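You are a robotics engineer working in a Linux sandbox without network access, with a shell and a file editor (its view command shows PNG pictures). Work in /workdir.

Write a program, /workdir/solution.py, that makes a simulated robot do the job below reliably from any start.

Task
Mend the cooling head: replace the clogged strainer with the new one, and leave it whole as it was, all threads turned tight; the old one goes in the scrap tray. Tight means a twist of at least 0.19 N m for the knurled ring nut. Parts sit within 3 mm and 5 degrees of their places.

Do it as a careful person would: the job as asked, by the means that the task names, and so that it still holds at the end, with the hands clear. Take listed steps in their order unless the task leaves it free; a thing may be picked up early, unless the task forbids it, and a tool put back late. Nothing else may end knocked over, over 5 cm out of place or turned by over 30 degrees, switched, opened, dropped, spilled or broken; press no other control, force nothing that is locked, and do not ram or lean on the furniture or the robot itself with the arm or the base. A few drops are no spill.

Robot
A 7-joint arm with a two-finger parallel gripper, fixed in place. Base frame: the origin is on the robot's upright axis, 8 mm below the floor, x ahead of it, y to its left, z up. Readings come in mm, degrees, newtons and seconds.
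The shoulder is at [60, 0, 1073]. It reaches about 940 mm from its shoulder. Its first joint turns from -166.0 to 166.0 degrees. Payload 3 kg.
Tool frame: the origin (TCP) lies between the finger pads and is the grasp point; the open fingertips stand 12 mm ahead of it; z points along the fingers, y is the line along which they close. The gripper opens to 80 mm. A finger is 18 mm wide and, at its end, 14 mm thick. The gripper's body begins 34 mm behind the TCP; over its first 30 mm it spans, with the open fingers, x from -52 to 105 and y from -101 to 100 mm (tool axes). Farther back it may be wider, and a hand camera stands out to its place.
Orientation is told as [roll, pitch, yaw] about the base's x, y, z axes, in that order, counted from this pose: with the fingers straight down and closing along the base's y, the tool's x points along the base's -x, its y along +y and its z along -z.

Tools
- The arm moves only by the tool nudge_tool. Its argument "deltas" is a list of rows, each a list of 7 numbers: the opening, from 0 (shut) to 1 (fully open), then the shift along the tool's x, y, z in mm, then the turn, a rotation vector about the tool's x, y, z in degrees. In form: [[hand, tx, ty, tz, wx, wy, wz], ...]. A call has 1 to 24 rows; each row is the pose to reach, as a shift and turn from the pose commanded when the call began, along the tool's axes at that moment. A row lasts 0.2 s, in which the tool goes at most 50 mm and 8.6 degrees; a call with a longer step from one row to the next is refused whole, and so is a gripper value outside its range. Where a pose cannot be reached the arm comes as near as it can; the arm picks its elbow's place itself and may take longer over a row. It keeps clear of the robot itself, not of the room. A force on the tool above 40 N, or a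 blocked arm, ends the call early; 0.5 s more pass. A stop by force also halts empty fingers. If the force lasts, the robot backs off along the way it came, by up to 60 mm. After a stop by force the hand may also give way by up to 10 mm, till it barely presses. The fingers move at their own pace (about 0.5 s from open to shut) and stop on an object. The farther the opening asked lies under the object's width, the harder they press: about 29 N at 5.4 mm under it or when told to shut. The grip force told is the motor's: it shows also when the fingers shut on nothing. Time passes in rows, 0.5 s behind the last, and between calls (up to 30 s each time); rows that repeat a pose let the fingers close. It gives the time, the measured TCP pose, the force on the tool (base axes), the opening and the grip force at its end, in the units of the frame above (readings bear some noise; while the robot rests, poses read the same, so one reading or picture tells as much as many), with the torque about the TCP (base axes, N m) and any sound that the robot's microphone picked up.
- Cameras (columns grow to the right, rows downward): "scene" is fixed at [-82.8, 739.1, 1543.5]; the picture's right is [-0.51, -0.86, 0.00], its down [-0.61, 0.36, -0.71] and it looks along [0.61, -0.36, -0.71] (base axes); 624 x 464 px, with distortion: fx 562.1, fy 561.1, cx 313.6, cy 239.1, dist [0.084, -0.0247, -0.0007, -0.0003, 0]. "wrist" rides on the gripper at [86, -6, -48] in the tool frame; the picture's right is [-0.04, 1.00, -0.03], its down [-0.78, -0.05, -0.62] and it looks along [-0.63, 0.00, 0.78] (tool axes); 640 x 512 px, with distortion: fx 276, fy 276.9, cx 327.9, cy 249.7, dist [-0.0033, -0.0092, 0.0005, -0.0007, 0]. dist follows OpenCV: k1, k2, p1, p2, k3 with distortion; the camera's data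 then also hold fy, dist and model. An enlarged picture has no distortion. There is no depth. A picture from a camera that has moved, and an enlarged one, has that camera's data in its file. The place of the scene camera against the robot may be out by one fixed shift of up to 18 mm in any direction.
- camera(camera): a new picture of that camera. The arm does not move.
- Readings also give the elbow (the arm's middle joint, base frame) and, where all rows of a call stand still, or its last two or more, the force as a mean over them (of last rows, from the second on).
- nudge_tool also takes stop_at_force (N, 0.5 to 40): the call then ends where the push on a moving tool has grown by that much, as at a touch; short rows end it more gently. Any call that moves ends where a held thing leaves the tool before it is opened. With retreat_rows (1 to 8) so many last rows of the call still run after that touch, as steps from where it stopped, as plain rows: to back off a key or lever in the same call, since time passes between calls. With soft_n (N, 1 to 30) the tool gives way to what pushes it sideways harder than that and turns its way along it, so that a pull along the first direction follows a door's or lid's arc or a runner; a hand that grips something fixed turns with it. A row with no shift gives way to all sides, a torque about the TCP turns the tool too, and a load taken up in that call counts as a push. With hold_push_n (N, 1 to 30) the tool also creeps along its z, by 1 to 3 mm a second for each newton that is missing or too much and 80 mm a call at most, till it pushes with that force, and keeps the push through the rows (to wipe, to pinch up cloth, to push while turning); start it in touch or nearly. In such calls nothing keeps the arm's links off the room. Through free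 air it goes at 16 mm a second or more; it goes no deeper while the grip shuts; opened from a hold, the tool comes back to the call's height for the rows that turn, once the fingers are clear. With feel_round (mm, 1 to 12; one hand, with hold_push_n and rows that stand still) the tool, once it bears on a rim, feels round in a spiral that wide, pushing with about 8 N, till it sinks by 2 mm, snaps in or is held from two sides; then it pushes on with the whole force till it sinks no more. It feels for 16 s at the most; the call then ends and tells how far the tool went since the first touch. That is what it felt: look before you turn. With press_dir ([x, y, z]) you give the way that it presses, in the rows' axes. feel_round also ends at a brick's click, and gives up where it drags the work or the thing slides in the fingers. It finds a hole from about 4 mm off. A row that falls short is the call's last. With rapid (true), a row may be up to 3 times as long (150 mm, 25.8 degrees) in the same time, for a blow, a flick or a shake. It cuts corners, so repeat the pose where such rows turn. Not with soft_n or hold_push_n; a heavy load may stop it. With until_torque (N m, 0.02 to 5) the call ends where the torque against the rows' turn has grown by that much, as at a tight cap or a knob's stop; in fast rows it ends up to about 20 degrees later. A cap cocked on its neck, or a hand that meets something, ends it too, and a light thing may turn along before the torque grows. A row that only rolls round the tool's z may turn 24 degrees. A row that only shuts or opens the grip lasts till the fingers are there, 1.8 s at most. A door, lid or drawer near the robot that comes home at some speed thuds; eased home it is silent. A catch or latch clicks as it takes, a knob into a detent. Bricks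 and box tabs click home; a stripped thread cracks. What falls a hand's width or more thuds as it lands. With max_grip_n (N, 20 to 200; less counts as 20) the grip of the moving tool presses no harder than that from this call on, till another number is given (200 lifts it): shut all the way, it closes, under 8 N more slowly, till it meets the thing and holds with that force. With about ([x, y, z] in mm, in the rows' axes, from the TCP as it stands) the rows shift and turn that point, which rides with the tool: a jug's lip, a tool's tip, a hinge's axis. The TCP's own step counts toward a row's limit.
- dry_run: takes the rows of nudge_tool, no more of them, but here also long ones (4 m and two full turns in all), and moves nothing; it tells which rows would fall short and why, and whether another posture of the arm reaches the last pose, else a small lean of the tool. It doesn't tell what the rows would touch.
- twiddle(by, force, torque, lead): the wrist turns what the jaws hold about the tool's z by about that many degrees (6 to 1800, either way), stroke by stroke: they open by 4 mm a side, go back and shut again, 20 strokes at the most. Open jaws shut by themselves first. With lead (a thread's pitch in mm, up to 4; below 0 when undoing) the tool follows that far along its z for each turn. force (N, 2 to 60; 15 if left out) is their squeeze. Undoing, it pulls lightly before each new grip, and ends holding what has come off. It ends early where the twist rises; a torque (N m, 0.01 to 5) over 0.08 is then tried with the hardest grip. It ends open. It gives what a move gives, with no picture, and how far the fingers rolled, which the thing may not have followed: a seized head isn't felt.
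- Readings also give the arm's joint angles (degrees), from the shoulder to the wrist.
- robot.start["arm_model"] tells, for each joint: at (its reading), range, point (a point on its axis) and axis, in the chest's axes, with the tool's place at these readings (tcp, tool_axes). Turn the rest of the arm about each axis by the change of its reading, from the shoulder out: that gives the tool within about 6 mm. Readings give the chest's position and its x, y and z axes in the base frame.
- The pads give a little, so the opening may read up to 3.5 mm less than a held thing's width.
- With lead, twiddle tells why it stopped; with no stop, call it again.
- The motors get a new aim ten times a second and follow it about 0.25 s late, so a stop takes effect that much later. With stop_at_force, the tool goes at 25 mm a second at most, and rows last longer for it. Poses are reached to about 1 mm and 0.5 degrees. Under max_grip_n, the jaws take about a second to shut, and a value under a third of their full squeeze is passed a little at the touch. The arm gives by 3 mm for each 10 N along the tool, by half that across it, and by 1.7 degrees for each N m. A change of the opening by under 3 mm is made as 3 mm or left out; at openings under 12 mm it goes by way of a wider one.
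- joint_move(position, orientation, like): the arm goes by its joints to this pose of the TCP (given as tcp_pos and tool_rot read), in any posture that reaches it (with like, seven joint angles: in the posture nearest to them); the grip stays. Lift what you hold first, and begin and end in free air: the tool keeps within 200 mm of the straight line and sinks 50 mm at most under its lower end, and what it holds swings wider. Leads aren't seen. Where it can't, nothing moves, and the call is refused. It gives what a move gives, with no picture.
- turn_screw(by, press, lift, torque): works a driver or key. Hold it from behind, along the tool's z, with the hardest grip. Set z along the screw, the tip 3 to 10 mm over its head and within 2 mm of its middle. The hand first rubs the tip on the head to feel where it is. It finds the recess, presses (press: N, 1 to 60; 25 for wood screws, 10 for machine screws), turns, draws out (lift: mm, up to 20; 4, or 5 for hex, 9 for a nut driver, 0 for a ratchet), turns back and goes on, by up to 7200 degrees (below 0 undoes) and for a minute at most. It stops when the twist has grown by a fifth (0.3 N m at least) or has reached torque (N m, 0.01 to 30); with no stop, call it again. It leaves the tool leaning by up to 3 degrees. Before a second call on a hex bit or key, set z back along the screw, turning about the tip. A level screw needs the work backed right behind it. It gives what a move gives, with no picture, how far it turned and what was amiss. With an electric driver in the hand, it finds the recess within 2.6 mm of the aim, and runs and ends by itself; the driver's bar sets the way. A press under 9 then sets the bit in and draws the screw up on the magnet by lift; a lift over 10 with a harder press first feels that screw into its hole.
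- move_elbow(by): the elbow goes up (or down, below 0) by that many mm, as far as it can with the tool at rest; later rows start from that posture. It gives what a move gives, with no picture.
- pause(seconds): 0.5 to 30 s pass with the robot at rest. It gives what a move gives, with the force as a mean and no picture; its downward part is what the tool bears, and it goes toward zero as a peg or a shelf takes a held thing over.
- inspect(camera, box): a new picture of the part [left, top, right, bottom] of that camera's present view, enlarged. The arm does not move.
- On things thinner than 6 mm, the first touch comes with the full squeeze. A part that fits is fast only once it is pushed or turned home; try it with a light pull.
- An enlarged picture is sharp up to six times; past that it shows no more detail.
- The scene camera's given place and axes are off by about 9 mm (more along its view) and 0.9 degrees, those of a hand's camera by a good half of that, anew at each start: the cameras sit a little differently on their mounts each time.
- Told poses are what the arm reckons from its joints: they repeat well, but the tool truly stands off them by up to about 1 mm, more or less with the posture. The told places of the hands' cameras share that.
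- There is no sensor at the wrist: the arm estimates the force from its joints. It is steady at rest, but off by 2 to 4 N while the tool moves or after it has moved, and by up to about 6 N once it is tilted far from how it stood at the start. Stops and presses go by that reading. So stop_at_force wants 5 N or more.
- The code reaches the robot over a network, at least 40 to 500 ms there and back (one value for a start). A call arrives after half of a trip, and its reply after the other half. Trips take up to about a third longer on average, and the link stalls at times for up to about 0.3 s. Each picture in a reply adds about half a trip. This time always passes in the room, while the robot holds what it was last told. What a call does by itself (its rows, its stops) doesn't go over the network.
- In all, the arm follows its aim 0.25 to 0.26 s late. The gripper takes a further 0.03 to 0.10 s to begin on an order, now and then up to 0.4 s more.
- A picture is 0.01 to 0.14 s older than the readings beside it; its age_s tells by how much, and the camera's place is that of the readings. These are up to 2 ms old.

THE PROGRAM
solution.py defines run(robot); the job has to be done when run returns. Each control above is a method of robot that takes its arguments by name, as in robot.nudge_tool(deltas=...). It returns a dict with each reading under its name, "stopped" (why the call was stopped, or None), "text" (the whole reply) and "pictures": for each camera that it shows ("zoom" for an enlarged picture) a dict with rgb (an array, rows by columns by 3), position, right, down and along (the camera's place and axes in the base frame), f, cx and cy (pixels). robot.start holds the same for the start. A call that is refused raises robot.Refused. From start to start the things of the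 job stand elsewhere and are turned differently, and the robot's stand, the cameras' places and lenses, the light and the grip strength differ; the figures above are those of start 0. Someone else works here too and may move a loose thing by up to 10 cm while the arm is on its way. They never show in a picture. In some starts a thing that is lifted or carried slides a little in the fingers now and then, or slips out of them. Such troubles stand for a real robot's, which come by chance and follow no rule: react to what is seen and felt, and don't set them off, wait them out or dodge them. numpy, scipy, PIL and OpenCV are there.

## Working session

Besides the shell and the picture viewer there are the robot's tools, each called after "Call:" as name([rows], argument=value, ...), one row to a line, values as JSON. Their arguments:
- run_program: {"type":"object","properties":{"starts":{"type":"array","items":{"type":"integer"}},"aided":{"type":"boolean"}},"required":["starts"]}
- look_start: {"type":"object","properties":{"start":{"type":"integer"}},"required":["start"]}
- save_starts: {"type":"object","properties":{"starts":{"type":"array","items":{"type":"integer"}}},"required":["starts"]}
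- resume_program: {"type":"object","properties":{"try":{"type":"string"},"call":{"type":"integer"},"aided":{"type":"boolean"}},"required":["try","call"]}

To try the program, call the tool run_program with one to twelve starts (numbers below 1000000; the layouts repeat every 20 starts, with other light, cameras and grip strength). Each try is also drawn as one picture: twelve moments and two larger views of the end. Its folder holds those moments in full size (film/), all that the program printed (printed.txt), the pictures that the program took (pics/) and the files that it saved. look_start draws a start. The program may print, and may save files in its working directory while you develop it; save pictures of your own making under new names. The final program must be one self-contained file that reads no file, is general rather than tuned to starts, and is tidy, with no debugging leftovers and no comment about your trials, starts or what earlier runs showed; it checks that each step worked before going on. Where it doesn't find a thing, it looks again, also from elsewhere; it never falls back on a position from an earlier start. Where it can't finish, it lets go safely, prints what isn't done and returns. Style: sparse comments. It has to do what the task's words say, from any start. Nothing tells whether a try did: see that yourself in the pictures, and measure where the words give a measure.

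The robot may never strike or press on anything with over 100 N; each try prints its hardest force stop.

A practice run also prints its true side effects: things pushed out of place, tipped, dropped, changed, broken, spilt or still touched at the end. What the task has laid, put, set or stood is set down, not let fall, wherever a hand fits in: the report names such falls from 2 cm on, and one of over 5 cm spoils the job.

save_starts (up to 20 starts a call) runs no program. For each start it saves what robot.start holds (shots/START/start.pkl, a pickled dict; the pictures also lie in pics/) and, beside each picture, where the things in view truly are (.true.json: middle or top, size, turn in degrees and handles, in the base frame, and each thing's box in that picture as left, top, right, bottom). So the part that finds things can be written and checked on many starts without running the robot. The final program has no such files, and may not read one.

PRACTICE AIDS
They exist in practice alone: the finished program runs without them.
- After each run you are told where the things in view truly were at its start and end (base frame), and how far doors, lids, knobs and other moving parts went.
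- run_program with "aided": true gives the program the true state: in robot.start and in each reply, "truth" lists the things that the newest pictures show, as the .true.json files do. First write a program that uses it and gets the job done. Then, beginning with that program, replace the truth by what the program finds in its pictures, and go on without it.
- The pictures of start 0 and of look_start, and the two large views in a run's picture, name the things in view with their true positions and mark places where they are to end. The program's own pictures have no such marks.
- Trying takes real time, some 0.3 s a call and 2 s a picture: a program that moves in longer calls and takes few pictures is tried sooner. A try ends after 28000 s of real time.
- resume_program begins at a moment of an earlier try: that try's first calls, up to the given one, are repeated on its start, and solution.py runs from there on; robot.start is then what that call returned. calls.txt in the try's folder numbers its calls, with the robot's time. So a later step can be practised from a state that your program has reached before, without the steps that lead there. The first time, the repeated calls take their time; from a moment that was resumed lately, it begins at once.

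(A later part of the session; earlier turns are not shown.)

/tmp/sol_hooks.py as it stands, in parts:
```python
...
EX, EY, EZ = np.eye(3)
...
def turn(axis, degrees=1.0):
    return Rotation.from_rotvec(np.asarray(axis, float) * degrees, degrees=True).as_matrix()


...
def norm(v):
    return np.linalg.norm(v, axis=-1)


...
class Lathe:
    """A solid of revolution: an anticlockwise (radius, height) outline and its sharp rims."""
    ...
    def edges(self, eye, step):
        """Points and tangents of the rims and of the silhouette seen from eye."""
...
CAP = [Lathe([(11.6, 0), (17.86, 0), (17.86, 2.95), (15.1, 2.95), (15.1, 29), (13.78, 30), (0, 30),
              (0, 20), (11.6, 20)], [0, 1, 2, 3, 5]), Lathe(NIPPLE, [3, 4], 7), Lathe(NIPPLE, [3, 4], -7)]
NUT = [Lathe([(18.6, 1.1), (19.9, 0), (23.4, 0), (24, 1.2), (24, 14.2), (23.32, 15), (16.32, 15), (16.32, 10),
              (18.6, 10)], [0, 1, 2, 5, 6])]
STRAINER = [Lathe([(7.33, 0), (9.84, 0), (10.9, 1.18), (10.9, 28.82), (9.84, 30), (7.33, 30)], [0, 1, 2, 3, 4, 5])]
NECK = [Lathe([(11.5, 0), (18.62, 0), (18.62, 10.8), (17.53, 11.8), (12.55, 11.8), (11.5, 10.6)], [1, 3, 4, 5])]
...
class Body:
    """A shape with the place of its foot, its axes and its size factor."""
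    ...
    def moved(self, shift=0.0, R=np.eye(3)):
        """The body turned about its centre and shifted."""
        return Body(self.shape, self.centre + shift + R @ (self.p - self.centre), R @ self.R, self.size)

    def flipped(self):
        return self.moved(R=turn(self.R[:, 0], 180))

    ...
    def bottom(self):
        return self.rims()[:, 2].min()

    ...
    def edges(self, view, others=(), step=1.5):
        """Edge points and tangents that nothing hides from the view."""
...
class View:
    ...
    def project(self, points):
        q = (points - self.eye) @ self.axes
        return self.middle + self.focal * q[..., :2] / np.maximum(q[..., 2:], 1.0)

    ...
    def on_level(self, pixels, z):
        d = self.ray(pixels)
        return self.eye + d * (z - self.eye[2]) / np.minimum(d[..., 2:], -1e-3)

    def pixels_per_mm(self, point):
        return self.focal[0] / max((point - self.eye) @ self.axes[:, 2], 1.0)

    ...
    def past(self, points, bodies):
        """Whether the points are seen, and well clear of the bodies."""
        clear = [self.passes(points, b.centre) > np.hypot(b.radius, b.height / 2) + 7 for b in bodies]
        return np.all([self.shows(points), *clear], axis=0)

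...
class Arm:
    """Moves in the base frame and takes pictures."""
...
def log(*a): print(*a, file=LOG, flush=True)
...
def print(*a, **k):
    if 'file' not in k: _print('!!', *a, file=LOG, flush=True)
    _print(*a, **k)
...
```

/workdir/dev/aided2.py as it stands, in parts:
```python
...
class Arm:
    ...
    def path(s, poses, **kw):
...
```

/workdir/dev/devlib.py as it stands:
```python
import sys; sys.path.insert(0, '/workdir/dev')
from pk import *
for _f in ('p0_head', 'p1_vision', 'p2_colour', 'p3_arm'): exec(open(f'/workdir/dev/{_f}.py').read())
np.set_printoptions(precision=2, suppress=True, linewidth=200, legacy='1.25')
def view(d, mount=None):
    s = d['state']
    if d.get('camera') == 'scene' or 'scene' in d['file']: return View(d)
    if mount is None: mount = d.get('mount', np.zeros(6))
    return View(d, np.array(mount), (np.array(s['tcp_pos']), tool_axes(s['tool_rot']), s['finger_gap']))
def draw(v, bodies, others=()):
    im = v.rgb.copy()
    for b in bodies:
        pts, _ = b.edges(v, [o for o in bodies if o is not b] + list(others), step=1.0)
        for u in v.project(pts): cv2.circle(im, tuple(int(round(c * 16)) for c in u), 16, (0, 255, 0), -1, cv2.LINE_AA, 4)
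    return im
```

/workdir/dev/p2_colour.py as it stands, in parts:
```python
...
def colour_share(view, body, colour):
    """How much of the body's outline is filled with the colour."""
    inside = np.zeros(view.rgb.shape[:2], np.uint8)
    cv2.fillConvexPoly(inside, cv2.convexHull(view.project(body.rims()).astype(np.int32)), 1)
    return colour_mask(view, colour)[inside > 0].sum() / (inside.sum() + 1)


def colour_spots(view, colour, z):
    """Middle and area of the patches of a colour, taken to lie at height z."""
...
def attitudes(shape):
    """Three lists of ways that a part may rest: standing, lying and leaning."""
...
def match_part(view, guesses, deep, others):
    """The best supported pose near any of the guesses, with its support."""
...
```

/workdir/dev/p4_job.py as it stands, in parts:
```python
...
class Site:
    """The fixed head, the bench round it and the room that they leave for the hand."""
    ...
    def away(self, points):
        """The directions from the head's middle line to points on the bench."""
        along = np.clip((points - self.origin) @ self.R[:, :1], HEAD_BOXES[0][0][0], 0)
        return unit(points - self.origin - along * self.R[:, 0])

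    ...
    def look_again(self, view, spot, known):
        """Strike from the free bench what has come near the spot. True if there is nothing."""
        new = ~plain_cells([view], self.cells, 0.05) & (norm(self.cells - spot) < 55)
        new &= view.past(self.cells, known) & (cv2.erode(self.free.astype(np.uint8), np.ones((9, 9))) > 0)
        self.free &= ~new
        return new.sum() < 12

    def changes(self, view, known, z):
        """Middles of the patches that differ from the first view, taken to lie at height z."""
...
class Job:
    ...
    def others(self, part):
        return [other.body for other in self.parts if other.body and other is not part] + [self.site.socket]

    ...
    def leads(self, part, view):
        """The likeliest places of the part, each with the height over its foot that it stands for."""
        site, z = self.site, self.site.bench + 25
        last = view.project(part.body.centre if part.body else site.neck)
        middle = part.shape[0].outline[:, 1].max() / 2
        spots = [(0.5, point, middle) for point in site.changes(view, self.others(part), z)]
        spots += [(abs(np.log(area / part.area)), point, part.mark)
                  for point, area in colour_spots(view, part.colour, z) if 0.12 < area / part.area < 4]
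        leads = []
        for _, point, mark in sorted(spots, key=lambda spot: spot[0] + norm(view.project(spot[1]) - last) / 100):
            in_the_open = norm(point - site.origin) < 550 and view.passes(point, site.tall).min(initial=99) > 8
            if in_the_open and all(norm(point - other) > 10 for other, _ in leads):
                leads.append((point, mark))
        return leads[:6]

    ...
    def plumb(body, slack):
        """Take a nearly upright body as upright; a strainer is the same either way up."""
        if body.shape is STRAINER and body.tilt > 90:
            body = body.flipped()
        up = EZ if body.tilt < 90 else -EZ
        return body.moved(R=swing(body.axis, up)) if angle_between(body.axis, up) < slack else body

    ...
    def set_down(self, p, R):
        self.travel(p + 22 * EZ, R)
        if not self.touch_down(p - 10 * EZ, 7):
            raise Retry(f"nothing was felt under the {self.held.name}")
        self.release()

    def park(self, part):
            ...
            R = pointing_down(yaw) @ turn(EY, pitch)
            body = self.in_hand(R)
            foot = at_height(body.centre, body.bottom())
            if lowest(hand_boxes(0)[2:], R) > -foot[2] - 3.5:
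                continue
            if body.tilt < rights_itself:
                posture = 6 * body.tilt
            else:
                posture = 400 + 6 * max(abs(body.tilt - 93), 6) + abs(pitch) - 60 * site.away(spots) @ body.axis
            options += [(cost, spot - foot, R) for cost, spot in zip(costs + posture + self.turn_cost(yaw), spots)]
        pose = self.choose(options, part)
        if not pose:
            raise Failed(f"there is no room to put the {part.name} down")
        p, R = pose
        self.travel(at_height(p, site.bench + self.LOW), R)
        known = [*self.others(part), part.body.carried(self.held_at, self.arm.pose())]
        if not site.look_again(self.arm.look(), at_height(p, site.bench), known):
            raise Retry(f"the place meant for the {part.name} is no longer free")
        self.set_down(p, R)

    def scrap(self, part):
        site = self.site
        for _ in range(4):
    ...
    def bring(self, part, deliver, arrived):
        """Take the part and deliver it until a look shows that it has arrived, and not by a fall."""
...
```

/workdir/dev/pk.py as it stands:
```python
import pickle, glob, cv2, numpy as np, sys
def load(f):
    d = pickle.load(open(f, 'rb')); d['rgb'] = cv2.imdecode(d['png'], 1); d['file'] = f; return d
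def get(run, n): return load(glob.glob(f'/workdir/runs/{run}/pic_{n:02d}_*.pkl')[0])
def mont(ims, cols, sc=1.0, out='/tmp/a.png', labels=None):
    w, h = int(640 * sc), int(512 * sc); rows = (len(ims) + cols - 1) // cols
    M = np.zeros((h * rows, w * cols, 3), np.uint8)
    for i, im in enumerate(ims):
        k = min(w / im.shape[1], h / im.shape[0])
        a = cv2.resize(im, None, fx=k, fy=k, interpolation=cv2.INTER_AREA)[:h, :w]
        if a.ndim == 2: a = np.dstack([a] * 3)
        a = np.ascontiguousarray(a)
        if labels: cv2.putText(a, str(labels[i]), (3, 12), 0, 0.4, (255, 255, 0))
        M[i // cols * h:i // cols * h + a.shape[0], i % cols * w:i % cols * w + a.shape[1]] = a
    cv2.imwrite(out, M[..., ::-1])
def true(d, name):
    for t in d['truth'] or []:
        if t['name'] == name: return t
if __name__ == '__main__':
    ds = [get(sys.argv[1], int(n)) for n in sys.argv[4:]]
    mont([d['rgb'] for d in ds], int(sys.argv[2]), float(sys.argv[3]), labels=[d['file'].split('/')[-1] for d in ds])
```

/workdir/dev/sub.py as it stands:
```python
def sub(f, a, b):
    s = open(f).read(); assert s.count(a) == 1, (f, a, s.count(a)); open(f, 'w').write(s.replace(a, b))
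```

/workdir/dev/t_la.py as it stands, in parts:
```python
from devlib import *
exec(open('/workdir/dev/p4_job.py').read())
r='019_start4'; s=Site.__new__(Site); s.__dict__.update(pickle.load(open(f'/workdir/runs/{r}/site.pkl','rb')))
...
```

View /tmp/a.png

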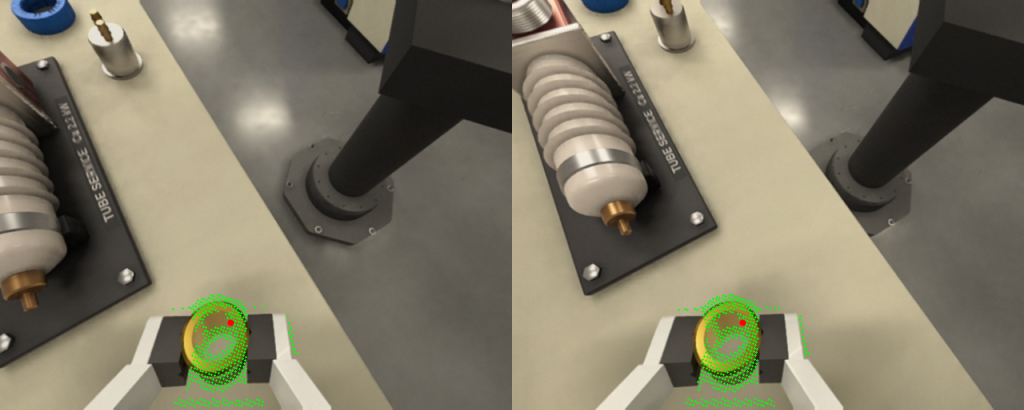

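```bash
cd /workdir/dev && python3 - <<'EOF'
from sub import sub
sub('p4_job.py', '''        new &= view.past(self.cells, known) & (cv2.erode(self.free.astype(np.uint8), np.ones((9, 9))) > 0)
''', '''        new &= cv2.erode((self.free & view.past(self.cells, known)).astype(np.uint8), np.ones((9, 9))) > 0
''')
sub('p4_job.py', '''        spots = [(0.5, point, middle) for point in site.changes(view, self.others(part), z)]
        spots += [(abs(np.log(area / part.area)), point, part.mark)
                  for point, area in colour_spots(view, part.colour, z) if 0.12 < area / part.area < 4]
        leads = []
        for _, point, mark in sorted(spots, key=lambda spot: spot[0] + norm(view.project(spot[1]) - last) / 100):
''', '''        spots = [(min(0.3 + norm(view.eye - site.first_view.eye) / 80, 2), point, middle)
                 for point in site.changes(view, self.others(part), z)]
        spots += [(abs(np.log(area / part.area)), point, part.mark)
                  for point, area in colour_spots(view, part.colour, z) if 0.12 < area / part.area < 4]
        spots.sort(key=lambda spot: spot[0] + np.log1p(norm(view.project(spot[1]) - last) / 60))
        leads = []
        for _, point, mark in spots:
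''')
sub('p4_job.py', 'return leads[:6]', 'return leads[:10]')
EOF
cat > t_leads.py <<'EOF'
from devlib import *
exec(open('/workdir/dev/p4_job.py').read())
r='019_start11'; s=Site.__new__(Site); s.__dict__.update(pickle.load(open(f'/workdir/runs/{r}/site.pkl','rb')))
s.socket=Body(NECK,s.neck-11.8*s.size*EZ,size=s.size); s.first_view=view(get(r,17))
Arm.__init__=lambda s,r:None
j=Job(None); j.site=s
j.nut.body=Body(NUT,[487,346,s.bench]); j.cap.body=Body(CAP,[627,341,s.bench]); j.old.body=Body(STRAINER,[643,263,s.bench+3]); j.new.body=Body(STRAINER,[618,374,s.bench])
for n in (45,52,59,66,73,80):
    v=view(get(r,n)); print(n,v.project(np.array([759,54,735.])).round(),[tuple(p[:2].round().astype(int)) for p,m in j.leads(j.new,v)])
EOF
python3 t_leads.py
```

```text
45 [ 10. 107.] [(607, 383), (673, 315), (599, 295), (540, 426), (554, 452), (667, 216), (740, 66), (537, 474), (420, 547)]
52 [91. 36.] [(523, 438), (533, 459), (616, 935), (621, 944), (752, 61), (613, 385), (560, 399), (532, 388), (530, 419), (536, 560)]
59 [-104.   40.] [(556, 430), (537, 428), (633, 270), (607, 391), (582, 432), (572, 305), (817, 345), (518, 300), (422, 540), (665, 229)]
66 [-61. -43.] [(556, 455), (605, 384), (680, 296), (501, 512), (533, 433), (699, 224), (456, 495), (421, 548), (630, 265)]
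73 [242.  50.] [(535, 484), (621, 937), (754, 53), (616, 928), (602, 376), (657, 305), (548, 385), (582, 267), (743, 56), (747, 546)]
80 [-150.   56.] [(546, 419), (584, 429), (629, 267), (428, 539), (567, 399), (567, 455), (775, 380), (804, 347), (817, 386), (801, 411)]
```

```bash
cd /workdir/dev && cat > flip.py <<'EOF'

# ---- development: turn the nut over, then let the program deal with it
_steps = Job.steps
def _flip_steps(self):
    steps = _steps(self)
    def flip():
        true = NUT[0]; n = len(true.outline)
        NUT[0] = Lathe((true.outline * [1, -1] + [0, 15])[::-1], [n - 1 - i for i in true.rims])
        self.nut.body = self.nut.body.flipped()
        log('!! FLIP begins')
        try: self.bring(self.nut, self.park, lambda part: part.body.tilt < 5)
        finally: NUT[0] = true
        self.nut.body = self.nut.body.flipped()
        log('!! FLIP back')
        self.bring(self.nut, self.park, lambda part: part.body.tilt < 5)
        log('!! FLIP done')
    return steps[:3] + [('flip', flip)]
Job.steps = _flip_steps
EOF
./build hooks.py flip.py
cat > ev <<'EOF'
#!/bin/bash
# ev RUN FROM-PATTERN KEY N
awk "/$2/{f=1} f" /workdir/runs/$1/log.txt | grep -E '^!!|^> (choose|match_held)|grip/|release/|check_hold| pic .*(look_at|overv)|stopped|short' | sed -E "s/\[\(.*\('($3)', ([^)]*)\).*/\2/; s/\[\('($3)', ([^)]*)\).*/\2/; s/\[\(.*//; s/(flip|bring|locate)\///g; s/, / /g; s/\/_send_drop//; s/\/jaws//; s/ t [0-9.]+ / /; s/ F \[.*\] Tz [-0-9.]+//; s/ [0-9.]+ q7 [-0-9.]+//; s/ s [01]\.[0-9]+>//; s/ \([0-9.]+s\)//; s/ +/ /g; s/([0-9]{2})\.[0-9]+/\1/g; s/-?0\.[0-9]? /0 /g; s/(stopped in row [0-9]+).*/\1/" | cut -c1-130 | head -${4:-50}
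EOF
chmod +x ev
```

```text
(no output)
```

Call:
run_program(starts=[0,3,14], aided=true)

```text
start 0: the program ran to its end; ended at 446 s after 240 calls; force stops 0; side effects: none; picture: runs/020_start0/film.png
truly, at the start (base frame, mm): new strainer middle [743.0, 298.0, 743.0], turned 171.0 degrees; water cap middle [651.0, 318.0, 821.0], turned -57.0 degrees; knurled ring nut middle [651.0, 318.0, 801.0], turned -57.0 degrees; scrap tray top [685.0, 175.0, 732.0], turned -121.0 degrees
truly, at the end (base frame, mm): new strainer middle [743.0, 298.0, 743.0], turned 171.0 degrees; water cap middle [460.0, 438.0, 749.0], turned -57.0 degrees; knurled ring nut middle [537.0, 280.0, 735.0], turned 1.0 degrees; clogged strainer middle [651.0, 318.0, 802.0], turned -57.0 degrees; scrap tray top [685.0, 175.0, 732.0], turned -121.0 degrees; scrap tray middle [685.0, 175.0, 741.0], turned -121.0 degrees; brown mailer tuck flap middle [821.0, 394.0, 729.0], turned to -0.0 degrees (shut 90.0, open 0.0)
truly, parts that move: brown mailer tuck flap turns from 90 (shut) to 0 (open) degrees: -0 at the start, -0 to -0 on the way, -0 at the end; brown mailer right lid wing turns from 90 (shut) to 0 (open) degrees: 0 at the start, 0 to 0 on the way, 0 at the end; brown mailer lid turns from 90 (shut) to 0 (open) degrees: -0 at the start, -0 to -0 on the way, -0 at the end; brown mailer left lid wing turns from 90 (shut) to 0 (open) degrees: 0 at the start, 0 to 0 on the way, 0 at the end; brown mailer right back ear turns from 90 (shut) to 0 (open) degrees: 0 at the start, 0 to 0 on the way, 0 at the end; brown mailer back wall turns from 90 (shut) to 0 (open) degrees: -0 at the start, -0 to -0 on the way, -0 at the end; brown mailer left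 back ear turns from 90 (shut) to 0 (open) degrees: 0 at the start, 0 to 0 on the way, 0 at the end; brown mailer right outer wall turns from 90 (shut) to 0 (open) degrees: -0 at the start, -0 to -0 on the way, -0 at the end
Done: the new strainer is in, the head is closed and tight, the old strainer is in the tray.

start 3: the program ran to its end; ended at 538 s after 261 calls; force stops 0; side effects: none; picture: runs/020_start3/film.png
truly, at the start (base frame, mm): new strainer middle [840.0, -66.0, 743.0], turned 79.0 degrees; water cap middle [767.0, 9.0, 823.0], turned -82.0 degrees; knurled ring nut middle [767.0, 9.0, 803.0], turned -82.0 degrees; scrap tray top [757.0, -214.0, 731.0], turned 88.0 degrees
truly, at the end (base frame, mm): new strainer middle [840.0, -66.0, 743.0], turned 79.0 degrees; water cap middle [668.0, -1.0, 750.0], turned -82.0 degrees; knurled ring nut middle [647.0, 220.0, 735.0], turned -66.0 degrees; clogged strainer middle [767.0, 9.0, 804.0], turned -82.0 degrees; scrap tray top [757.0, -214.0, 731.0], turned 88.0 degrees; scrap tray middle [757.0, -214.0, 741.0], turned 88.0 degrees; brown mailer tuck flap middle [926.0, 41.0, 729.0], turned to -0.0 degrees (shut 90.0, open 0.0)
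truly, parts that move: brown mailer tuck flap turns from 90 (shut) to 0 (open) degrees: -0 at the start, -0 to -0 on the way, -0 at the end; brown mailer lid turns from 90 (shut) to 0 (open) degrees: -0 at the start, -0 to -0 on the way, -0 at the end; brown mailer right lid wing turns from 90 (shut) to 0 (open) degrees: 0 at the start, 0 to 0 on the way, 0 at the end; brown mailer left lid wing turns from 90 (shut) to 0 (open) degrees: 0 at the start, 0 to 0 on the way, 0 at the end; brown mailer back wall turns from 90 (shut) to 0 (open) degrees: -0 at the start, -0 to -0 on the way, -0 at the end; brown mailer right back ear turns from 90 (shut) to 0 (open) degrees: 0 at the start, 0 to 0 on the way, 0 at the end; brown mailer left back ear turns from 90 (shut) to 0 (open) degrees: 0 at the start, 0 to 0 on the way, 0 at the end; brown mailer right outer wall turns from 90 (shut) to 0 (open) degrees: -0 at the start, -0 to -0 on the way, -0 at the end
Done: the new strainer is in, the head is closed and tight, the old strainer is in the tray.

start 14: the program ran to its end; ended at 671 s after 274 calls; force stops 0; side effects: ts nut on the floor; picture: runs/020_start14/film.png
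truly, at the start (base frame, mm): new strainer middle [606.0, 191.0, 728.0], turned -111.0 degrees; water cap middle [568.0, 357.0, 811.0], turned -42.0 degrees; knurled ring nut middle [568.0, 357.0, 790.0], turned -42.0 degrees; scrap tray top [699.0, 160.0, 715.0], turned -117.0 degrees; scrap tray middle [699.0, 160.0, 725.0], turned -117.0 degrees; brown mailer tuck flap middle [669.0, 440.0, 713.0], turned to -0.0 degrees (shut 90.0, open 0.0)
truly, at the end (base frame, mm): new strainer middle [606.0, 191.0, 728.0], turned -111.0 degrees; water cap middle [468.0, 307.0, 735.0], turned -42.0 degrees; knurled ring nut middle [255.0, 103.0, 0.0], turned 119.0 degrees; clogged strainer middle [568.0, 357.0, 791.0], turned -42.0 degrees; scrap tray top [699.0, 160.0, 715.0], turned -117.0 degrees; brown mailer tuck flap middle [669.0, 440.0, 713.0], turned to -0.0 degrees (shut 90.0, open 0.0); scrap tray middle [699.0, 160.0, 725.0], turned -117.0 degrees
truly, parts that move: brown mailer tuck flap turns from 90 (shut) to 0 (open) degrees: -0 at the start, -0 to -0 on the way, -0 at the end; brown mailer lid turns from 90 (shut) to 0 (open) degrees: -0 at the start, -0 to -0 on the way, -0 at the end; brown mailer right lid wing turns from 90 (shut) to 0 (open) degrees: 0 at the start, 0 to 0 on the way, 0 at the end; brown mailer left lid wing turns from 90 (shut) to 0 (open) degrees: 0 at the start, 0 to 0 on the way, 0 at the end; brown mailer back wall turns from 90 (shut) to 0 (open) degrees: -0 at the start, -0 to -0 on the way, -0 at the end; brown mailer right back ear turns from 90 (shut) to 0 (open) degrees: 0 at the start, 0 to 0 on the way, 0 at the end; brown mailer left back ear turns from 90 (shut) to 0 (open) degrees: 0 at the start, 0 to 0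 on the way, 0 at the end; brown mailer right outer wall turns from 90 (shut) to 0 (open) degrees: -0 at the start, -0 to -0 on the way, -0 at the end
Stopped: the ring nut was not found. Not done: flip.
```

```bash
cd /workdir/dev && for s in 0 3; do ./ev 020_start$s 'FLIP begins' knurl 100 | grep -E '!!|release|stopped|pic' | sed -E 's/ #[0-9]+ //; s/pic [0-9]+ //' | uniq; done; echo; ./ev 020_start14 'FLIP begins' knurl 50 | grep -v overv
```

```text
!! FLIP begins
look_at/zoom [550 288 735] 18 0
pick/grip p [550 288 744] rot [0 -24 33] gap 46 
park/set_down/touch_down p [803 91 754] rot [0 53 153] gap 46 ["stopped in row 19
park/set_down/release p [803 91 754] rot [0 54 153] gap 57 
look_at/zoom [806 90 752] 63 90
pick/grip p [807 90 752] rot [0 -4.1 168] gap 48 
park/set_down/touch_down p [551 287 749] rot [0 48 -176] gap 48 ["stopped in row 17
park/set_down/release p [551 288 749] rot [0 48 -176] gap 59 
look_at/zoom [544 293 735] 5.0 180
!! FLIP back
look_at/zoom [544 293 735] 5.0 180
pick/grip p [544 293 743] rot [0 -24 33] gap 47 
park/set_down/touch_down p [803 92 754] rot [0 52 153] gap 47 ["stopped in row 18
park/set_down/release p [803 92 754] rot [0 52 153] gap 58 
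look_at/zoom [815 109 752] -118 90
seek/overviews/look [815 109 752] -118 90
look_at/zoom [815 109 752] -118 90
pick/grip p [816 108 752] rot [0 0 167] gap 48 
park/set_down/touch_down p [550 287 750] rot [0 48 -176] gap 48 ["stopped in row 19
park/set_down/release p [550 287 750] rot [0 48 -176] gap 59 
look_at/zoom [537 280 735] 1.0 0
!! FLIP done
!! Done: the new strainer is in the head is closed and tight the old strainer is in the tray.
!! FLIP begins
look_at/zoom [688 -91 735] -67 0
pick/grip p [687 -90 744] rot [0 -24 23] gap 48 
park/set_down/touch_down p [639 216 755] rot [0 54 68] gap 48 ["stopped in row 18
park/set_down/release p [639 216 755] rot [0 54 68] gap 59 
look_at/zoom [640 213 752] -22 90
pick/grip p [637 209 756] rot [0 -27 53] gap 50 
park/set_down/touch_down p [646 223 746] rot [0 48 97] gap 50 ["stopped in row 20
park/set_down/release p [647 221 746] rot [0 47 98] gap 61 
look_at/zoom [647 220 735] 4.0 180
seek/overviews/look [647 220 735] 4.0 180
look_at/zoom [647 220 735] 4.0 180
!! FLIP back
look_at/zoom [647 220 735] 4.0 180
pick/grip p [646 220 744] rot [0 -24 8.2] gap 48 
park/set_down/touch_down p [640 217 756] rot [0 54 68] gap 48 ["stopped in row 18
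park/set_down/release p [640 217 756] rot [0 54 68] gap 59 
look_at/zoom [635 216 752] -22 90
pick/grip p [633 210 761] rot [0 -32 68] gap 47 
park/set_down/touch_down p [646 227 746] rot [0 45 97] gap 47 ["stopped in row 20
park/set_down/release p [646 227 746] rot [0 45 97] gap 58 
look_at/zoom [647 220 735] -66 0
!! FLIP done
!! Done: the new strainer is in the head is closed and tight the old strainer is in the tray.

!! FLIP begins
> choose [679 296 728] [ 0 -24. 153]
 #130 pic 27 look_at/zoom [679 297 720] 4.0 0
 #133 pick/grip p [679 296 728] rot [0 -24 153] gap 51 
> match_held 0.89 <[679 296 745] bot 737 tilt 179 yaw 173
> choose [325 454 739] [ 0 56. 108]
 #142 park/set_down/touch_down p [326 455 740] rot [0 55 108] gap 51 ["stopped in row 17
 #143 park/set_down/release p [326 455 740] rot [0 55 108] gap 61 
> choose [329 443 740] [ 0 -28. 93]
 #148 pic 30 look_at/zoom [328 450 738] 18 90
> choose [328 446 741] [ 0 -28. 93]
 #151 pic 31 look_at/zoom [328 450 738] 18 90
 #154 pick/grip p [328 445 741] rot [0 -27 93] gap 52 
> match_held 0.71 <[328 450 763] bot 738 tilt 89 yaw 10
> choose [337 469 733] [ 0 48 108]
 #162 park/set_down/touch_down p [337 470 733] rot [0 47 108] gap 52 ["stopped in row 19
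 #163 park/set_down/release p [337 469 733] rot [0 47 108] gap 63 
> choose [342 466 738] [ 0 20 -24.]
 #172 pic 34 look_at/zoom [335 466 720] 77 180
> choose None
> choose None
> choose None
> choose None
> choose [337 463 732. ] [ 0 0 18]
 #198 pic 46 look_at/zoom [335 466 720] 77 180
!! FLIP back
> choose [334 465 728] [ 0 -24. 33]
 #203 pic 47 look_at/zoom [335 466 720] 77 180
 #206 pick/grip p [335 466 728] rot [0 -24 33] gap 49 
> match_held 0.88 <[335 465 745] bot 737 tilt 179 yaw -2.4
> choose [325 454 739] [ 0 54. 108]
 #214 park/set_down/touch_down p [326 454 739] rot [0 53 108] gap 49 ["stopped in row 18
 #215 park/set_down/release p [326 454 739] rot [0 53 108] gap 60 
> choose [328 443 739] [ 0 -28. 93]
 #221 pic 50 look_at/zoom [255 103 0.0] 119 180
> choose None
> choose None
> choose None
> choose None
```

```bash
cd /workdir/dev && python3 - <<'EOF'
from sub import sub
sub('p4_job.py', '''                posture = 400 + 6 * max(abs(body.tilt - 93), 6) + abs(pitch) - 60 * site.away(spots) @ body.axis
''', '''                rolls_off = abs(body.axis @ site.R[:, 0])
                posture = 400 + 6 * max(abs(body.tilt - 93), 6) + abs(pitch) + 150 * rolls_off
                posture -= 50 * site.away(spots) @ body.axis
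''')
sub('p4_job.py', '''is no longer free")
        self.set_down(p, R)
''', '''is no longer free")
        self.set_down(p, R)
        settled = self.plumb(part.body, rights_itself)
        part.body = settled.moved((part.body.bottom() - settled.bottom()) * EZ)
''')
EOF
./build hooks.py flip.py
```

```text
(no output)
```

Call:
run_program(starts=[14,9], aided=true)

```text
start 14: the program ran to its end; ended at 682 s after 326 calls; force stops 0; side effects: none; picture: runs/021_start14/film.png
truly, at the start (base frame, mm): new strainer middle [606.0, 191.0, 728.0], turned -111.0 degrees; water cap middle [568.0, 357.0, 811.0], turned -42.0 degrees; knurled ring nut middle [568.0, 357.0, 790.0], turned -42.0 degrees; scrap tray top [699.0, 160.0, 715.0], turned -117.0 degrees; scrap tray middle [699.0, 160.0, 725.0], turned -117.0 degrees; brown mailer tuck flap middle [669.0, 440.0, 713.0], turned to -0.0 degrees (shut 90.0, open 0.0)
truly, at the end (base frame, mm): new strainer middle [606.0, 191.0, 728.0], turned -111.0 degrees; water cap middle [678.0, 298.0, 735.0], turned -72.0 degrees; knurled ring nut middle [339.0, 475.0, 720.0], turned 63.0 degrees; clogged strainer middle [568.0, 357.0, 791.0], turned -42.0 degrees; scrap tray top [699.0, 160.0, 715.0], turned -117.0 degrees; brown mailer tuck flap middle [669.0, 440.0, 713.0], turned to -0.0 degrees (shut 90.0, open 0.0); scrap tray middle [699.0, 160.0, 725.0], turned -117.0 degrees
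truly, parts that move: brown mailer tuck flap turns from 90 (shut) to 0 (open) degrees: -0 at the start, -0 to -0 on the way, -0 at the end; brown mailer lid turns from 90 (shut) to 0 (open) degrees: -0 at the start, -0 to -0 on the way, -0 at the end; brown mailer right lid wing turns from 90 (shut) to 0 (open) degrees: 0 at the start, 0 to 0 on the way, 0 at the end; brown mailer left lid wing turns from 90 (shut) to 0 (open) degrees: 0 at the start, 0 to 0 on the way, 0 at the end; brown mailer back wall turns from 90 (shut) to 0 (open) degrees: -0 at the start, -0 to -0 on the way, -0 at the end; brown mailer right back ear turns from 90 (shut) to 0 (open) degrees: 0 at the start, 0 to 0 on the way, 0 at the end; brown mailer left back ear turns from 90 (shut) to 0 (open) degrees: 0 at the start, 0 to 0 on the way, 0 at the end; brown mailer right outer wall turns from 90 (shut) to 0 (open) degrees: -0 at the start, -0 to -0 on the way, -0 at the end
Trying again: the fingers missed the ring nut.
Done: the new strainer is in, the head is closed and tight, the old strainer is in the tray.

start 9: the program ran to its end; ended at 222 s after 206 calls; force stops 0; side effects: none; picture: runs/021_start9/film.png
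truly, at the start (base frame, mm): new strainer middle [494.0, 301.0, 734.0], turned 153.0 degrees; water cap middle [475.0, 434.0, 816.0], turned -32.0 degrees; knurled ring nut middle [475.0, 434.0, 796.0], turned -32.0 degrees; scrap tray top [626.0, 292.0, 722.0], turned 149.0 degrees; leaflet middle [248.0, 740.0, 851.0], turned -24.0 degrees
truly, at the end (base frame, mm): new strainer middle [494.0, 301.0, 734.0], turned 153.0 degrees; water cap middle [224.0, 472.0, 741.0], turned -32.0 degrees; knurled ring nut middle [394.0, 353.0, 726.0], turned 164.0 degrees; clogged strainer middle [475.0, 434.0, 796.0], turned -32.0 degrees; scrap tray top [626.0, 292.0, 722.0], turned 149.0 degrees; scrap tray middle [626.0, 292.0, 732.0], turned 149.0 degrees; brown mailer tuck flap middle [567.0, 560.0, 720.0], turned to -0.0 degrees (shut 90.0, open 0.0)
truly, parts that move: brown mailer tuck flap turns from 90 (shut) to 0 (open) degrees: -0 at the start, -0 to -0 on the way, -0 at the end; brown mailer lid turns from 90 (shut) to 0 (open) degrees: -0 at the start, -0 to -0 on the way, -0 at the end; brown mailer right lid wing turns from 90 (shut) to 0 (open) degrees: 0 at the start, 0 to 0 on the way, 0 at the end; brown mailer left lid wing turns from 90 (shut) to 0 (open) degrees: 0 at the start, 0 to 0 on the way, 0 at the end; brown mailer back wall turns from 90 (shut) to 0 (open) degrees: -0 at the start, -0 to -0 on the way, -0 at the end; brown mailer right back ear turns from 90 (shut) to 0 (open) degrees: 0 at the start, 0 to 0 on the way, 0 at the end; brown mailer left back ear turns from 90 (shut) to 0 (open) degrees: 0 at the start, 0 to 0 on the way, 0 at the end; brown mailer right outer wall turns from 90 (shut) to 0 (open) degrees: -0 at the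 start, -0 to -0 on the way, -0 at the end
Stopped: there is no room to put the ring nut down. Not done: flip.
```

```bash
cd /workdir/dev && for s in 14; do ./ev 021_start$s 'FLIP begins' knurl 100 | grep -E '!!|release|pic|grip' | sed -E 's/ #[0-9]+ //; s/pic [0-9]+ //' | uniq; done; echo; ./ev 021_start9 'FLIP begins' knurl 50 | grep -v overv; awk '/FLIP begins/{f=1} f' ../runs/021_start9/log.txt | grep dry | sed -E 's/#[0-9]+//; s/[0-9.]+/N/g' | cut -c1-200 | sort | uniq -c
```

```text
!! FLIP begins
look_at/zoom [478 297 720] -86 0
pick/grip p [478 296 728] rot [0 -24 48] gap 49 
park/set_down/release p [303 493 740] rot [0 48 48] gap 60 
look_at/zoom [314 509 720] 4.0 180
seek/overviews/look [314 509 720] 4.0 180
look_at/zoom [314 509 720] 4.0 180
!! FLIP back
look_at/zoom [314 509 720] 4.0 180
pick/grip p [314 508 728] rot [0 -24 33] gap 51 
park/set_down/release p [333 541 740] rot [0 53 -132] gap 62 
look_at/zoom []
seek/overviews/look []
look_at/zoom []
pick/grip p [354 568 728] rot [0 -24 48] gap 0 
pick/grip p [354 568 728] rot [0 -24 48] gap 60 
!! Trying again: the fingers missed the ring nut.
look_at/zoom []
seek/overviews/look []
look_at/zoom []
pick/grip p [373 492 727] rot [0 -24 -26] gap 49 
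park/set_down/release p [333 541 739] rot [0 54 -131] gap 60 
look_at/zoom [335 542 738] 139 90
pick/grip p [338 544 740] rot [0 -20 -131] gap 49 
park/set_down/release p [337 479 732] rot [0 48 108] gap 60 
look_at/zoom [339 475 720] 63 0
!! FLIP done
!! Done: the new strainer is in the head is closed and tight the old strainer is in the tray.

!! FLIP begins
> choose [393 353 734] [ 0 -24. 57]
 #136 pic 27 look_at/zoom [394 353 726] 163 0
 #139 pick/grip p [394 353 734] rot [0 -24 58] gap 48 
> match_held 0.88 <[394 354 751 ] bot 743 tilt 179 yaw -174
 #142 dry would fall short: row 2 3 4 5 6 (row 2: joint 6 at its end (1 is at the shoulder); short by 3.0 mm and 23 degrees; anoth
 #143 dry would fall short: row 2 3 4 5 6 (row 2: joint 6 at its end (1 is at the shoulder); short by 6.0 mm and 23 degrees; no cl
 #144 dry would fall short: row 2 3 4 5 6 (row 2: joint 6 at its end (1 is at the shoulder); short by 11 mm and 26 degrees; no cle
 #145 dry would fall short: row 2 3 4 5 6 (row 2: joint 6 at its end (1 is at the shoulder); short by 4.0 mm and 22 degrees; anoth
 #146 dry would fall short: row 2 3 4 5 6 (row 2: joint 6 at its end (1 is at the shoulder); short by 3.0 mm and 23 degrees; anoth
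 #147 dry would fall short: row 2 3 4 5 6 (row 2: joint 6 at its end (1 is at the shoulder); short by 4.0 mm and 23 degrees; no cl
 #148 dry would fall short: row 2 3 4 5 6 (row 2: joint 6 at its end (1 is at the shoulder); short by 7.0 mm and 23 degrees; no cl
 #149 dry would fall short: row 2 3 4 5 6 (row 2: joint 6 at its end (1 is at the shoulder); short by 5.0 mm and 23 degrees; no cl
 #150 dry would fall short: row 2 3 4 5 6 (row 2: joint 6 at its end (1 is at the shoulder); short by 9.0 mm and 24 degrees; no cl
 #151 dry would fall short: row 2 3 4 5 6 (row 2: joint 6 at its end (1 is at the shoulder); short by 2.0 mm and 22 degrees; anoth
 #152 dry would fall short: row 2 3 4 5 6 (row 2: joint 6 at its end (1 is at the shoulder); short by 5.0 mm and 22 degrees; no cl
 #153 dry would fall short: row 2 3 4 5 6 (row 2: joint 6 at its end (1 is at the shoulder); short by 14 mm and 26 degrees; no cle
 #154 dry would fall short: row 2 3 4 5 6 (row 2: joint 6 at its end (1 is at the shoulder); short by 4.0 mm and 22 degrees; no cl
 #155 dry would fall short: row 2 3 4 5 6 (row 2: joint 6 at its end (1 is at the shoulder); short by 7.0 mm and 24 degrees; no cl
 #156 dry would fall short: row 2 3 4 5 6 (row 2: joint 6 at its end (1 is at the shoulder); short by 13 mm and 26 degrees; no cle
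 #157 dry would fall short: row 2 3 4 5 6 (row 2: joint 6 at its end (1 is at the shoulder); short by 9.0 mm and 23 degrees; no cl
 #158 dry would fall short: row 2 3 4 5 6 (row 2: joint 6 at its end (1 is at the shoulder); short by 16 mm and 26 degrees; no cle
 #159 dry would fall short: row 2 3 4 5 6 (row 2: joint 6 at its end (1 is at the shoulder); short by 12 mm and 26 degrees; no cle
 #160 dry would fall short: row 2 3 4 5 6 (row 2: joint 6 at its end (1 is at the shoulder); short by 3.0 mm and 22 degrees; anoth
 #161 dry would fall short: row 2 3 4 5 6 (row 2: joint 6 at its end (1 is at the shoulder); short by 6.0 mm and 22 degrees; no cl
 #162 dry would fall short: row 2 3 4 5 6 (row 2: joint 6 at its end (1 is at the shoulder); short by 6.0 mm and 23 degrees; no cl
 #163 dry would fall short: row 2 3 4 5 6 (row 2: joint 6 at its end (1 is at the shoulder); short by 4.0 mm and 22 degrees; anoth
 #164 dry would fall short: row 2 3 4 5 6 (row 2: joint 6 at its end (1 is at the shoulder); short by 18 mm and 27 degrees; no cle
 #165 dry would fall short: row 2 3 4 5 6 (row 2: joint 6 at its end (1 is at the shoulder); short by 3.0 mm and 20 degrees; anoth
 #166 dry would fall short: row 2 3 4 5 6 (row 2: joint 6 at its end (1 is at the shoulder); short by 3.0 mm and 21 degrees; anoth
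 #167 dry would fall short: row 2 3 4 5 6 (row 2: joint 6 at its end (1 is at the shoulder); short by 5.0 mm and 22 degrees; no cl
 #168 dry would fall short: row 2 3 4 5 6 (row 2: joint 6 at its end (1 is at the shoulder); short by 11 mm and 24 degrees; no cle
 #169 dry would fall short: row 2 3 4 5 6 (row 2: joint 6 at its end (1 is at the shoulder); short by 4.0 mm and 23 degrees; no cl
 #170 dry would fall short: row 2 3 4 5 6 (row 2: joint 6 at its end (1 is at the shoulder); short by 10 mm and 26 degrees; no cle
 #171 dry would fall short: row 2 3 4 5 6 (row 2: joint 6 at its end (1 is at the shoulder); short by 5.0 mm and 22 degrees; anoth
> choose None
!! Stopped: there is no room to put the ring nut down. Not done: flip.
 #172 dry would fall short: row 2 3 4 5 6 (row 2: joint 6 at its end (1 is at the shoulder); short by 3.0 mm and 23 degrees; anoth
 #173 dry would fall short: row 2 3 4 5 6 (row 2: joint 6 at its end (1 is at the shoulder); short by 6.0 mm and 23 degrees; no cl
 #174 dry would fall short: row 2 3 4 5 6 (row 2: joint 6 at its end (1 is at the shoulder); short by 11 mm and 26 degrees; no cle
 #175 dry would fall short: row 2 3 4 5 6 (row 2: joint 6 at its end (1 is at the shoulder); short by 4.0 mm and 22 degrees; anoth
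 #176 dry would fall short: row 2 3 4 5 6 (row 2: joint 6 at its end (1 is at the shoulder); short by 3.0 mm and 23 degrees; anoth
 #177 dry would fall short: row 2 3 4 5 6 (row 2: joint 6 at its end (1 is at the shoulder); short by 4.0 mm and 23 degrees; no cl
 #178 dry would fall short: row 2 3 4 5 6 (row 2: joint 6 at its end (1 is at the shoulder); short by 7.0 mm and 23 degrees; no cl
 #179 dry would fall short: row 2 3 4 5 6 (row 2: joint 6 at its end (1 is at the shoulder); short by 5.0 mm and 23 degrees; no cl
 #180 dry would fall short: row 2 3 4 5 6 (row 2: joint 6 at its end (1 is at the shoulder); short by 9.0 mm and 24 degrees; no cl
 #181 dry would fall short: row 2 3 4 5 6 (row 2: joint 6 at its end (1 is at the shoulder); short by 2.0 mm and 22 degrees; anoth
 #182 dry would fall short: row 2 3 4 5 6 (row 2: joint 6 at its end (1 is at the shoulder); short by 5.0 mm and 22 degrees; no cl
 #183 dry would fall short: row 2 3 4 5 6 (row 2: joint 6 at its end (1 is at the shoulder); short by 14 mm and 26 degrees; no cle
 #184 dry would fall short: row 2 3 4 5 6 (row 2: joint 6 at its end (1 is at the shoulder); short by 4.0 mm and 22 degrees; no cl
      1    dry every row is in reach
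     18    dry would fall short: row N, N, N, N, N (row N: joint N at its end (N is at the shoulder); short by N mm and N degrees; another posture of the arm reaches the last pose)
     42    dry would fall short: row N, N, N, N, N (row N: joint N at its end (N is at the shoulder); short by N mm and N degrees; no clear posture reaches the last pose from here; it does with the tool turne
```

```bash
cd /workdir/dev && awk '/FLIP back/{f=1} f' ../runs/021_start14/log.txt | grep -E ' pic |match_[a-z]* 0\.(6|7|8|9)|!!' | sed -E "s/\[\(.*\('(knurl)', ([^)]*)\).*/\2/; s/\[\('(knurl)', ([^)]*)\).*/\2/; s/\[\(.*//; s/(flip|bring|locate)\///g; s/ s [01]\..*//; s/^ *#[0-9]+//" | cut -c1-100 | head -36; cat pk.py | head -22
```

```text
!! FLIP back
 pic 49 look_at/zoom [314.0, 509.0, 720.0], 4.0, 180
> match_part 0.86 <[314.33 508.79 720.03] bot 711.9 tilt 179.7 yaw 5.7
 pic 50 look_in_hand/zoom [314.0, 508.0, 745.0], 4.0, 180
> match_held 0.92 <[313.99 509.01 745.7 ] bot 737.6 tilt 179.8 yaw 5.9
 pic 51 park/look [338.0, 547.0, 791.0], 159.0, 102
 pic 52 look_at/zoom []
 pic 53 seek/overviews/look []
 pic 54 seek/zoom []
> match_part 0.78 <[354.99 565.84 719.88] bot 711.7 tilt 179.6 yaw 176.7
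 pic 55 look_at/zoom []
> match_level 0.83 <[354.77 568.39 720.07] bot 712.0 tilt 180.0 yaw 175.3
!! Trying again: the fingers missed the ring nut.
 pic 56 look_at/zoom []
 pic 57 seek/overviews/look []
 pic 58 seek/zoom []
 pic 59 seek/zoom []
> match_part 0.75 <[1011.17  472.96  741.72] bot 722.0 tilt 30.8 yaw -0.6
 pic 60 seek/overviews/look []
 pic 61 seek/zoom []
 pic 62 seek/zoom []
> match_part 0.75 <[1011.22  472.96  741.68] bot 722.0 tilt 30.8 yaw -4.9
 pic 63 seek/overviews/look []
 pic 64 seek/zoom []
 pic 65 seek/zoom []
> match_part 0.75 <[1010.92  472.84  741.86] bot 722.2 tilt 30.8 yaw -0.5
 pic 66 seek/overviews/look []
 pic 67 seek/zoom []
> match_part 0.70 <[373.57 489.83 720.5 ] bot 712.4 tilt 179.8 yaw 178.2
 pic 68 look_at/zoom []
> match_level 0.87 <[373.03 492.39 720.02] bot 712.0 tilt 180.0 yaw 178.2
 pic 69 look_in_hand/zoom [372.0, 492.0, 745.0], -160.0, 180
> match_held 0.90 <[373.17 491.93 745.67] bot 737.6 tilt 179.9 yaw 178.6
 pic 70 park/look [339.0, 547.0, 793.0], 127.0, 102
 pic 71 look_at/zoom [335.0, 542.0, 738.0], 139.0, 90
> match_part 0.85 <[335.74 542.89 737.33] bot 712.3 tilt 90.1 yaw -65.3
import pickle, glob, cv2, numpy as np, sys
def load(f):
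    d = pickle.load(open(f, 'rb')); d['rgb'] = cv2.imdecode(d['png'], 1); d['file'] = f; return d
def get(run, n): return load(glob.glob(f'/workdir/runs/{run}/pic_{n:02d}_*.pkl')[0])
def mont(ims, cols, sc=1.0, out='/tmp/a.png', labels=None):
    w, h = int(640 * sc), int(512 * sc); rows = (len(ims) + cols - 1) // cols
    M = np.zeros((h * rows, w * cols, 3), np.uint8)
    for i, im in enumerate(ims):
        k = min(w / im.shape[1], h / im.shape[0])
        a = cv2.resize(im, None, fx=k, fy=k, interpolation=cv2.INTER_AREA)[:h, :w]
        if a.ndim == 2: a = np.dstack([a] * 3)
        a = np.ascontiguousarray(a)
        if labels: cv2.putText(a, str(labels[i]), (3, 12), 0, 0.4, (255, 255, 0))
        M[i // cols * h:i // cols * h + a.shape[0], i % cols * w:i % cols * w + a.shape[1]] = a
    cv2.imwrite(out, M[..., ::-1])
def true(d, name):
    for t in d['truth'] or []:
        if t['name'] == name: return t
if __name__ == '__main__':
    ds = [get(sys.argv[1], int(n)) for n in sys.argv[4:]]
    mont([d['rgb'] for d in ds], int(sys.argv[2]), float(sys.argv[3]), labels=[d['file'].split('/')[-1] for d in ds])
```

```bash
cd /workdir/dev && python3 pk.py 021_start14 3 0.5 51 52 53 55 57 68; W=170 ./lg 021_start14 '' | awk '/pic 55 /{f=1} f' | head -8
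```

```text
 #240 pic 55 flip/locate/look_at/zoom []
> match_level 0.83 <[354.77 568.39 720.07] bot 712.0 tilt 180.0 yaw 175.3> (0.3s)
> seated False (0.0s)
 #241 flip/pick t 461.8 p [354.7 568.3 780.6] rot [0.2 -24 48] F [0.6 0.1 0.7] gap 62.3 0.0 
 #242 flip/pick t 464.5 p [354.8 568.4 728.3] rot [0.2 -24 48] F [2 0.6 0.3] gap 62.3 0.2 
 #243 flip/pick/grip/jaws t 466.3 p [354.7 568.3 728.1] rot [0.2 -24 48] F [1.8 0.7 0.3] gap 0.0 21.5 
 #244 flip/pick/grip/jaws t 468.1 p [354.8 568.3 728.2] rot [0.2 -24 48] F [1.9 0.7 0.4] gap 60.8 0.0 
!! Trying again: the fingers missed the ring nut.
```

View /tmp/a.png

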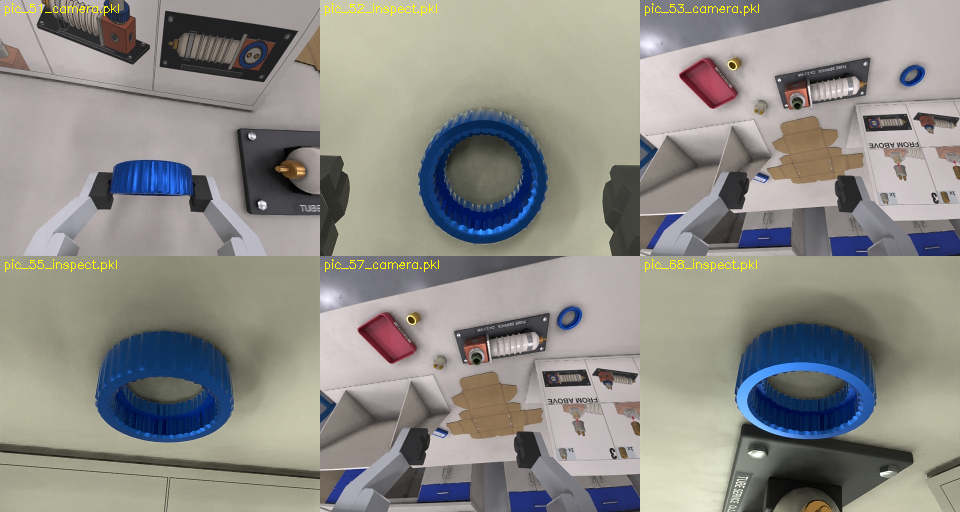

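```bash
cd /workdir/dev && awk '/pic 57 /{f=1} /pic 68 /{f=0} f' ../runs/021_start14/log.txt | grep -E '^> match' | sed -E 's/> match_part //; s/ yaw.*//; s/\.[0-9]+( |\])/\1/2g; s/ +/ /g' | tr '\n' ';'; cat > /tmp/t.py <<'EOF'
import sys; sys.path.insert(0,'/workdir/dev')
from devlib import *
s=pickle.load(open('/workdir/runs/021_start14/site.pkl','rb')); ims=[]
for n in (58,61,64,67):
    v=view(get('021_start14',n)); b=Body(NUT,[0,0,0],turn(EX,180),s['size']); b=b.moved(np.array([373,492.4,720])-b.centre)
    sc,r=match_part(v,[b],16,[]); print(n,round(sc,2),r.centre,r.tilt, v.pixels_per_mm(b.centre)); ims.append(draw(v,[r])[96:416,120:520])
mont(ims,4,0.4)
EOF
echo; python3 /tmp/t.py
```

```text
0.59 <[372 491 718] bot 710 tilt 0.3;0.27 <[984 464 746] bot 734 tilt 172.2;0.25 <[384 450 783] bot 767 tilt 19.5;0.75 <[1011 472 741] bot 722 tilt 30.8;0.31 <[1035 484 714] bot 703 tilt 7.0;0.58 <[372 491 718] bot 710 tilt 0.3;0.75 <[1011 472 741] bot 722 tilt 30.8;0.34 <[1035 484 715] bot 704 tilt 7.1;0.59 <[372 491 718] bot 710 tilt 0.3;0.75 <[1010 472 741] bot 722 tilt 30.8;0.38 <[367 514. 685] bot 673 tilt 169.8;0.44 <[977 463 753] bot 731 tilt 140.2;0.20 <[383 453 782] bot 759 tilt 42.4;0.70 <[373 489 720 ] bot 712 tilt 179.8;
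58 0.44 [374.29 484.9  728.97] 178.50234342248388 4.43213095027092
61 0.0 [373.  492.4 720. ] 180.0 4.794166173634869
64 0.0 [373.  492.4 720. ] 180.0 4.794166173634869
67 0.74 [373.28 490.21 719.98] 179.69481297981022 4.027893430408803
```

View /tmp/a.png

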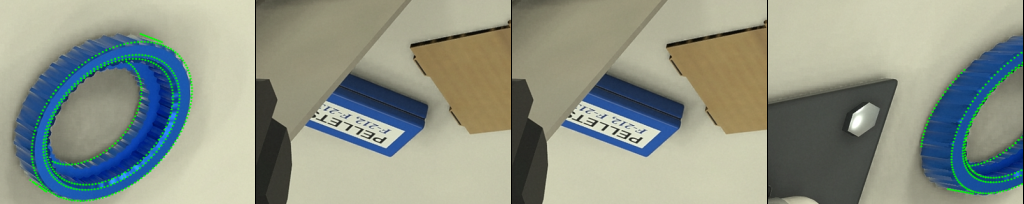

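```bash
cat > /tmp/t.py <<'EOF'
import sys; sys.path.insert(0,'/workdir/dev')
from devlib import *
s=pickle.load(open('/workdir/runs/021_start14/site.pkl','rb')); ims=[]
v=view(get('021_start14',61)); point=v.on_level(v.extent/2,s['bench']+25)
sc,r=match_part(v,[Body(NUT,point-8*R[:,2],R,s['size']) for R in attitudes(NUT)[1]],20,[]); print(round(sc,2),r.centre,r.tilt,len(r.edges(v)[0]),colour_share(v,r,'blue')); ims.append(draw(v,[r]))
v=view(get('021_start14',62)); point=v.on_level(v.extent/2,s['bench']+25)
for R in attitudes(NUT)[0]:
    sc,r=match_part(v,[Body(NUT,point-8*R[:,2],R,s['size'])],85,[]); print(round(sc,2),r.centre,r.tilt,len(r.edges(v)[0]),colour_share(v,r,'blue')); ims.append(draw(v,[r]))
mont(ims,3,0.5)
EOF
python3 /tmp/t.py
```

```text
0.76 [1011.11  472.9   741.74] 30.76458958371836 108 0.23801316201817613
0.59 [372.46 491.63 718.83] 0.30353156699958933 230 0.6891920171984095
0.58 [373.28 488.47 723.72] 178.23199168605493 302 0.6809834178225911
```

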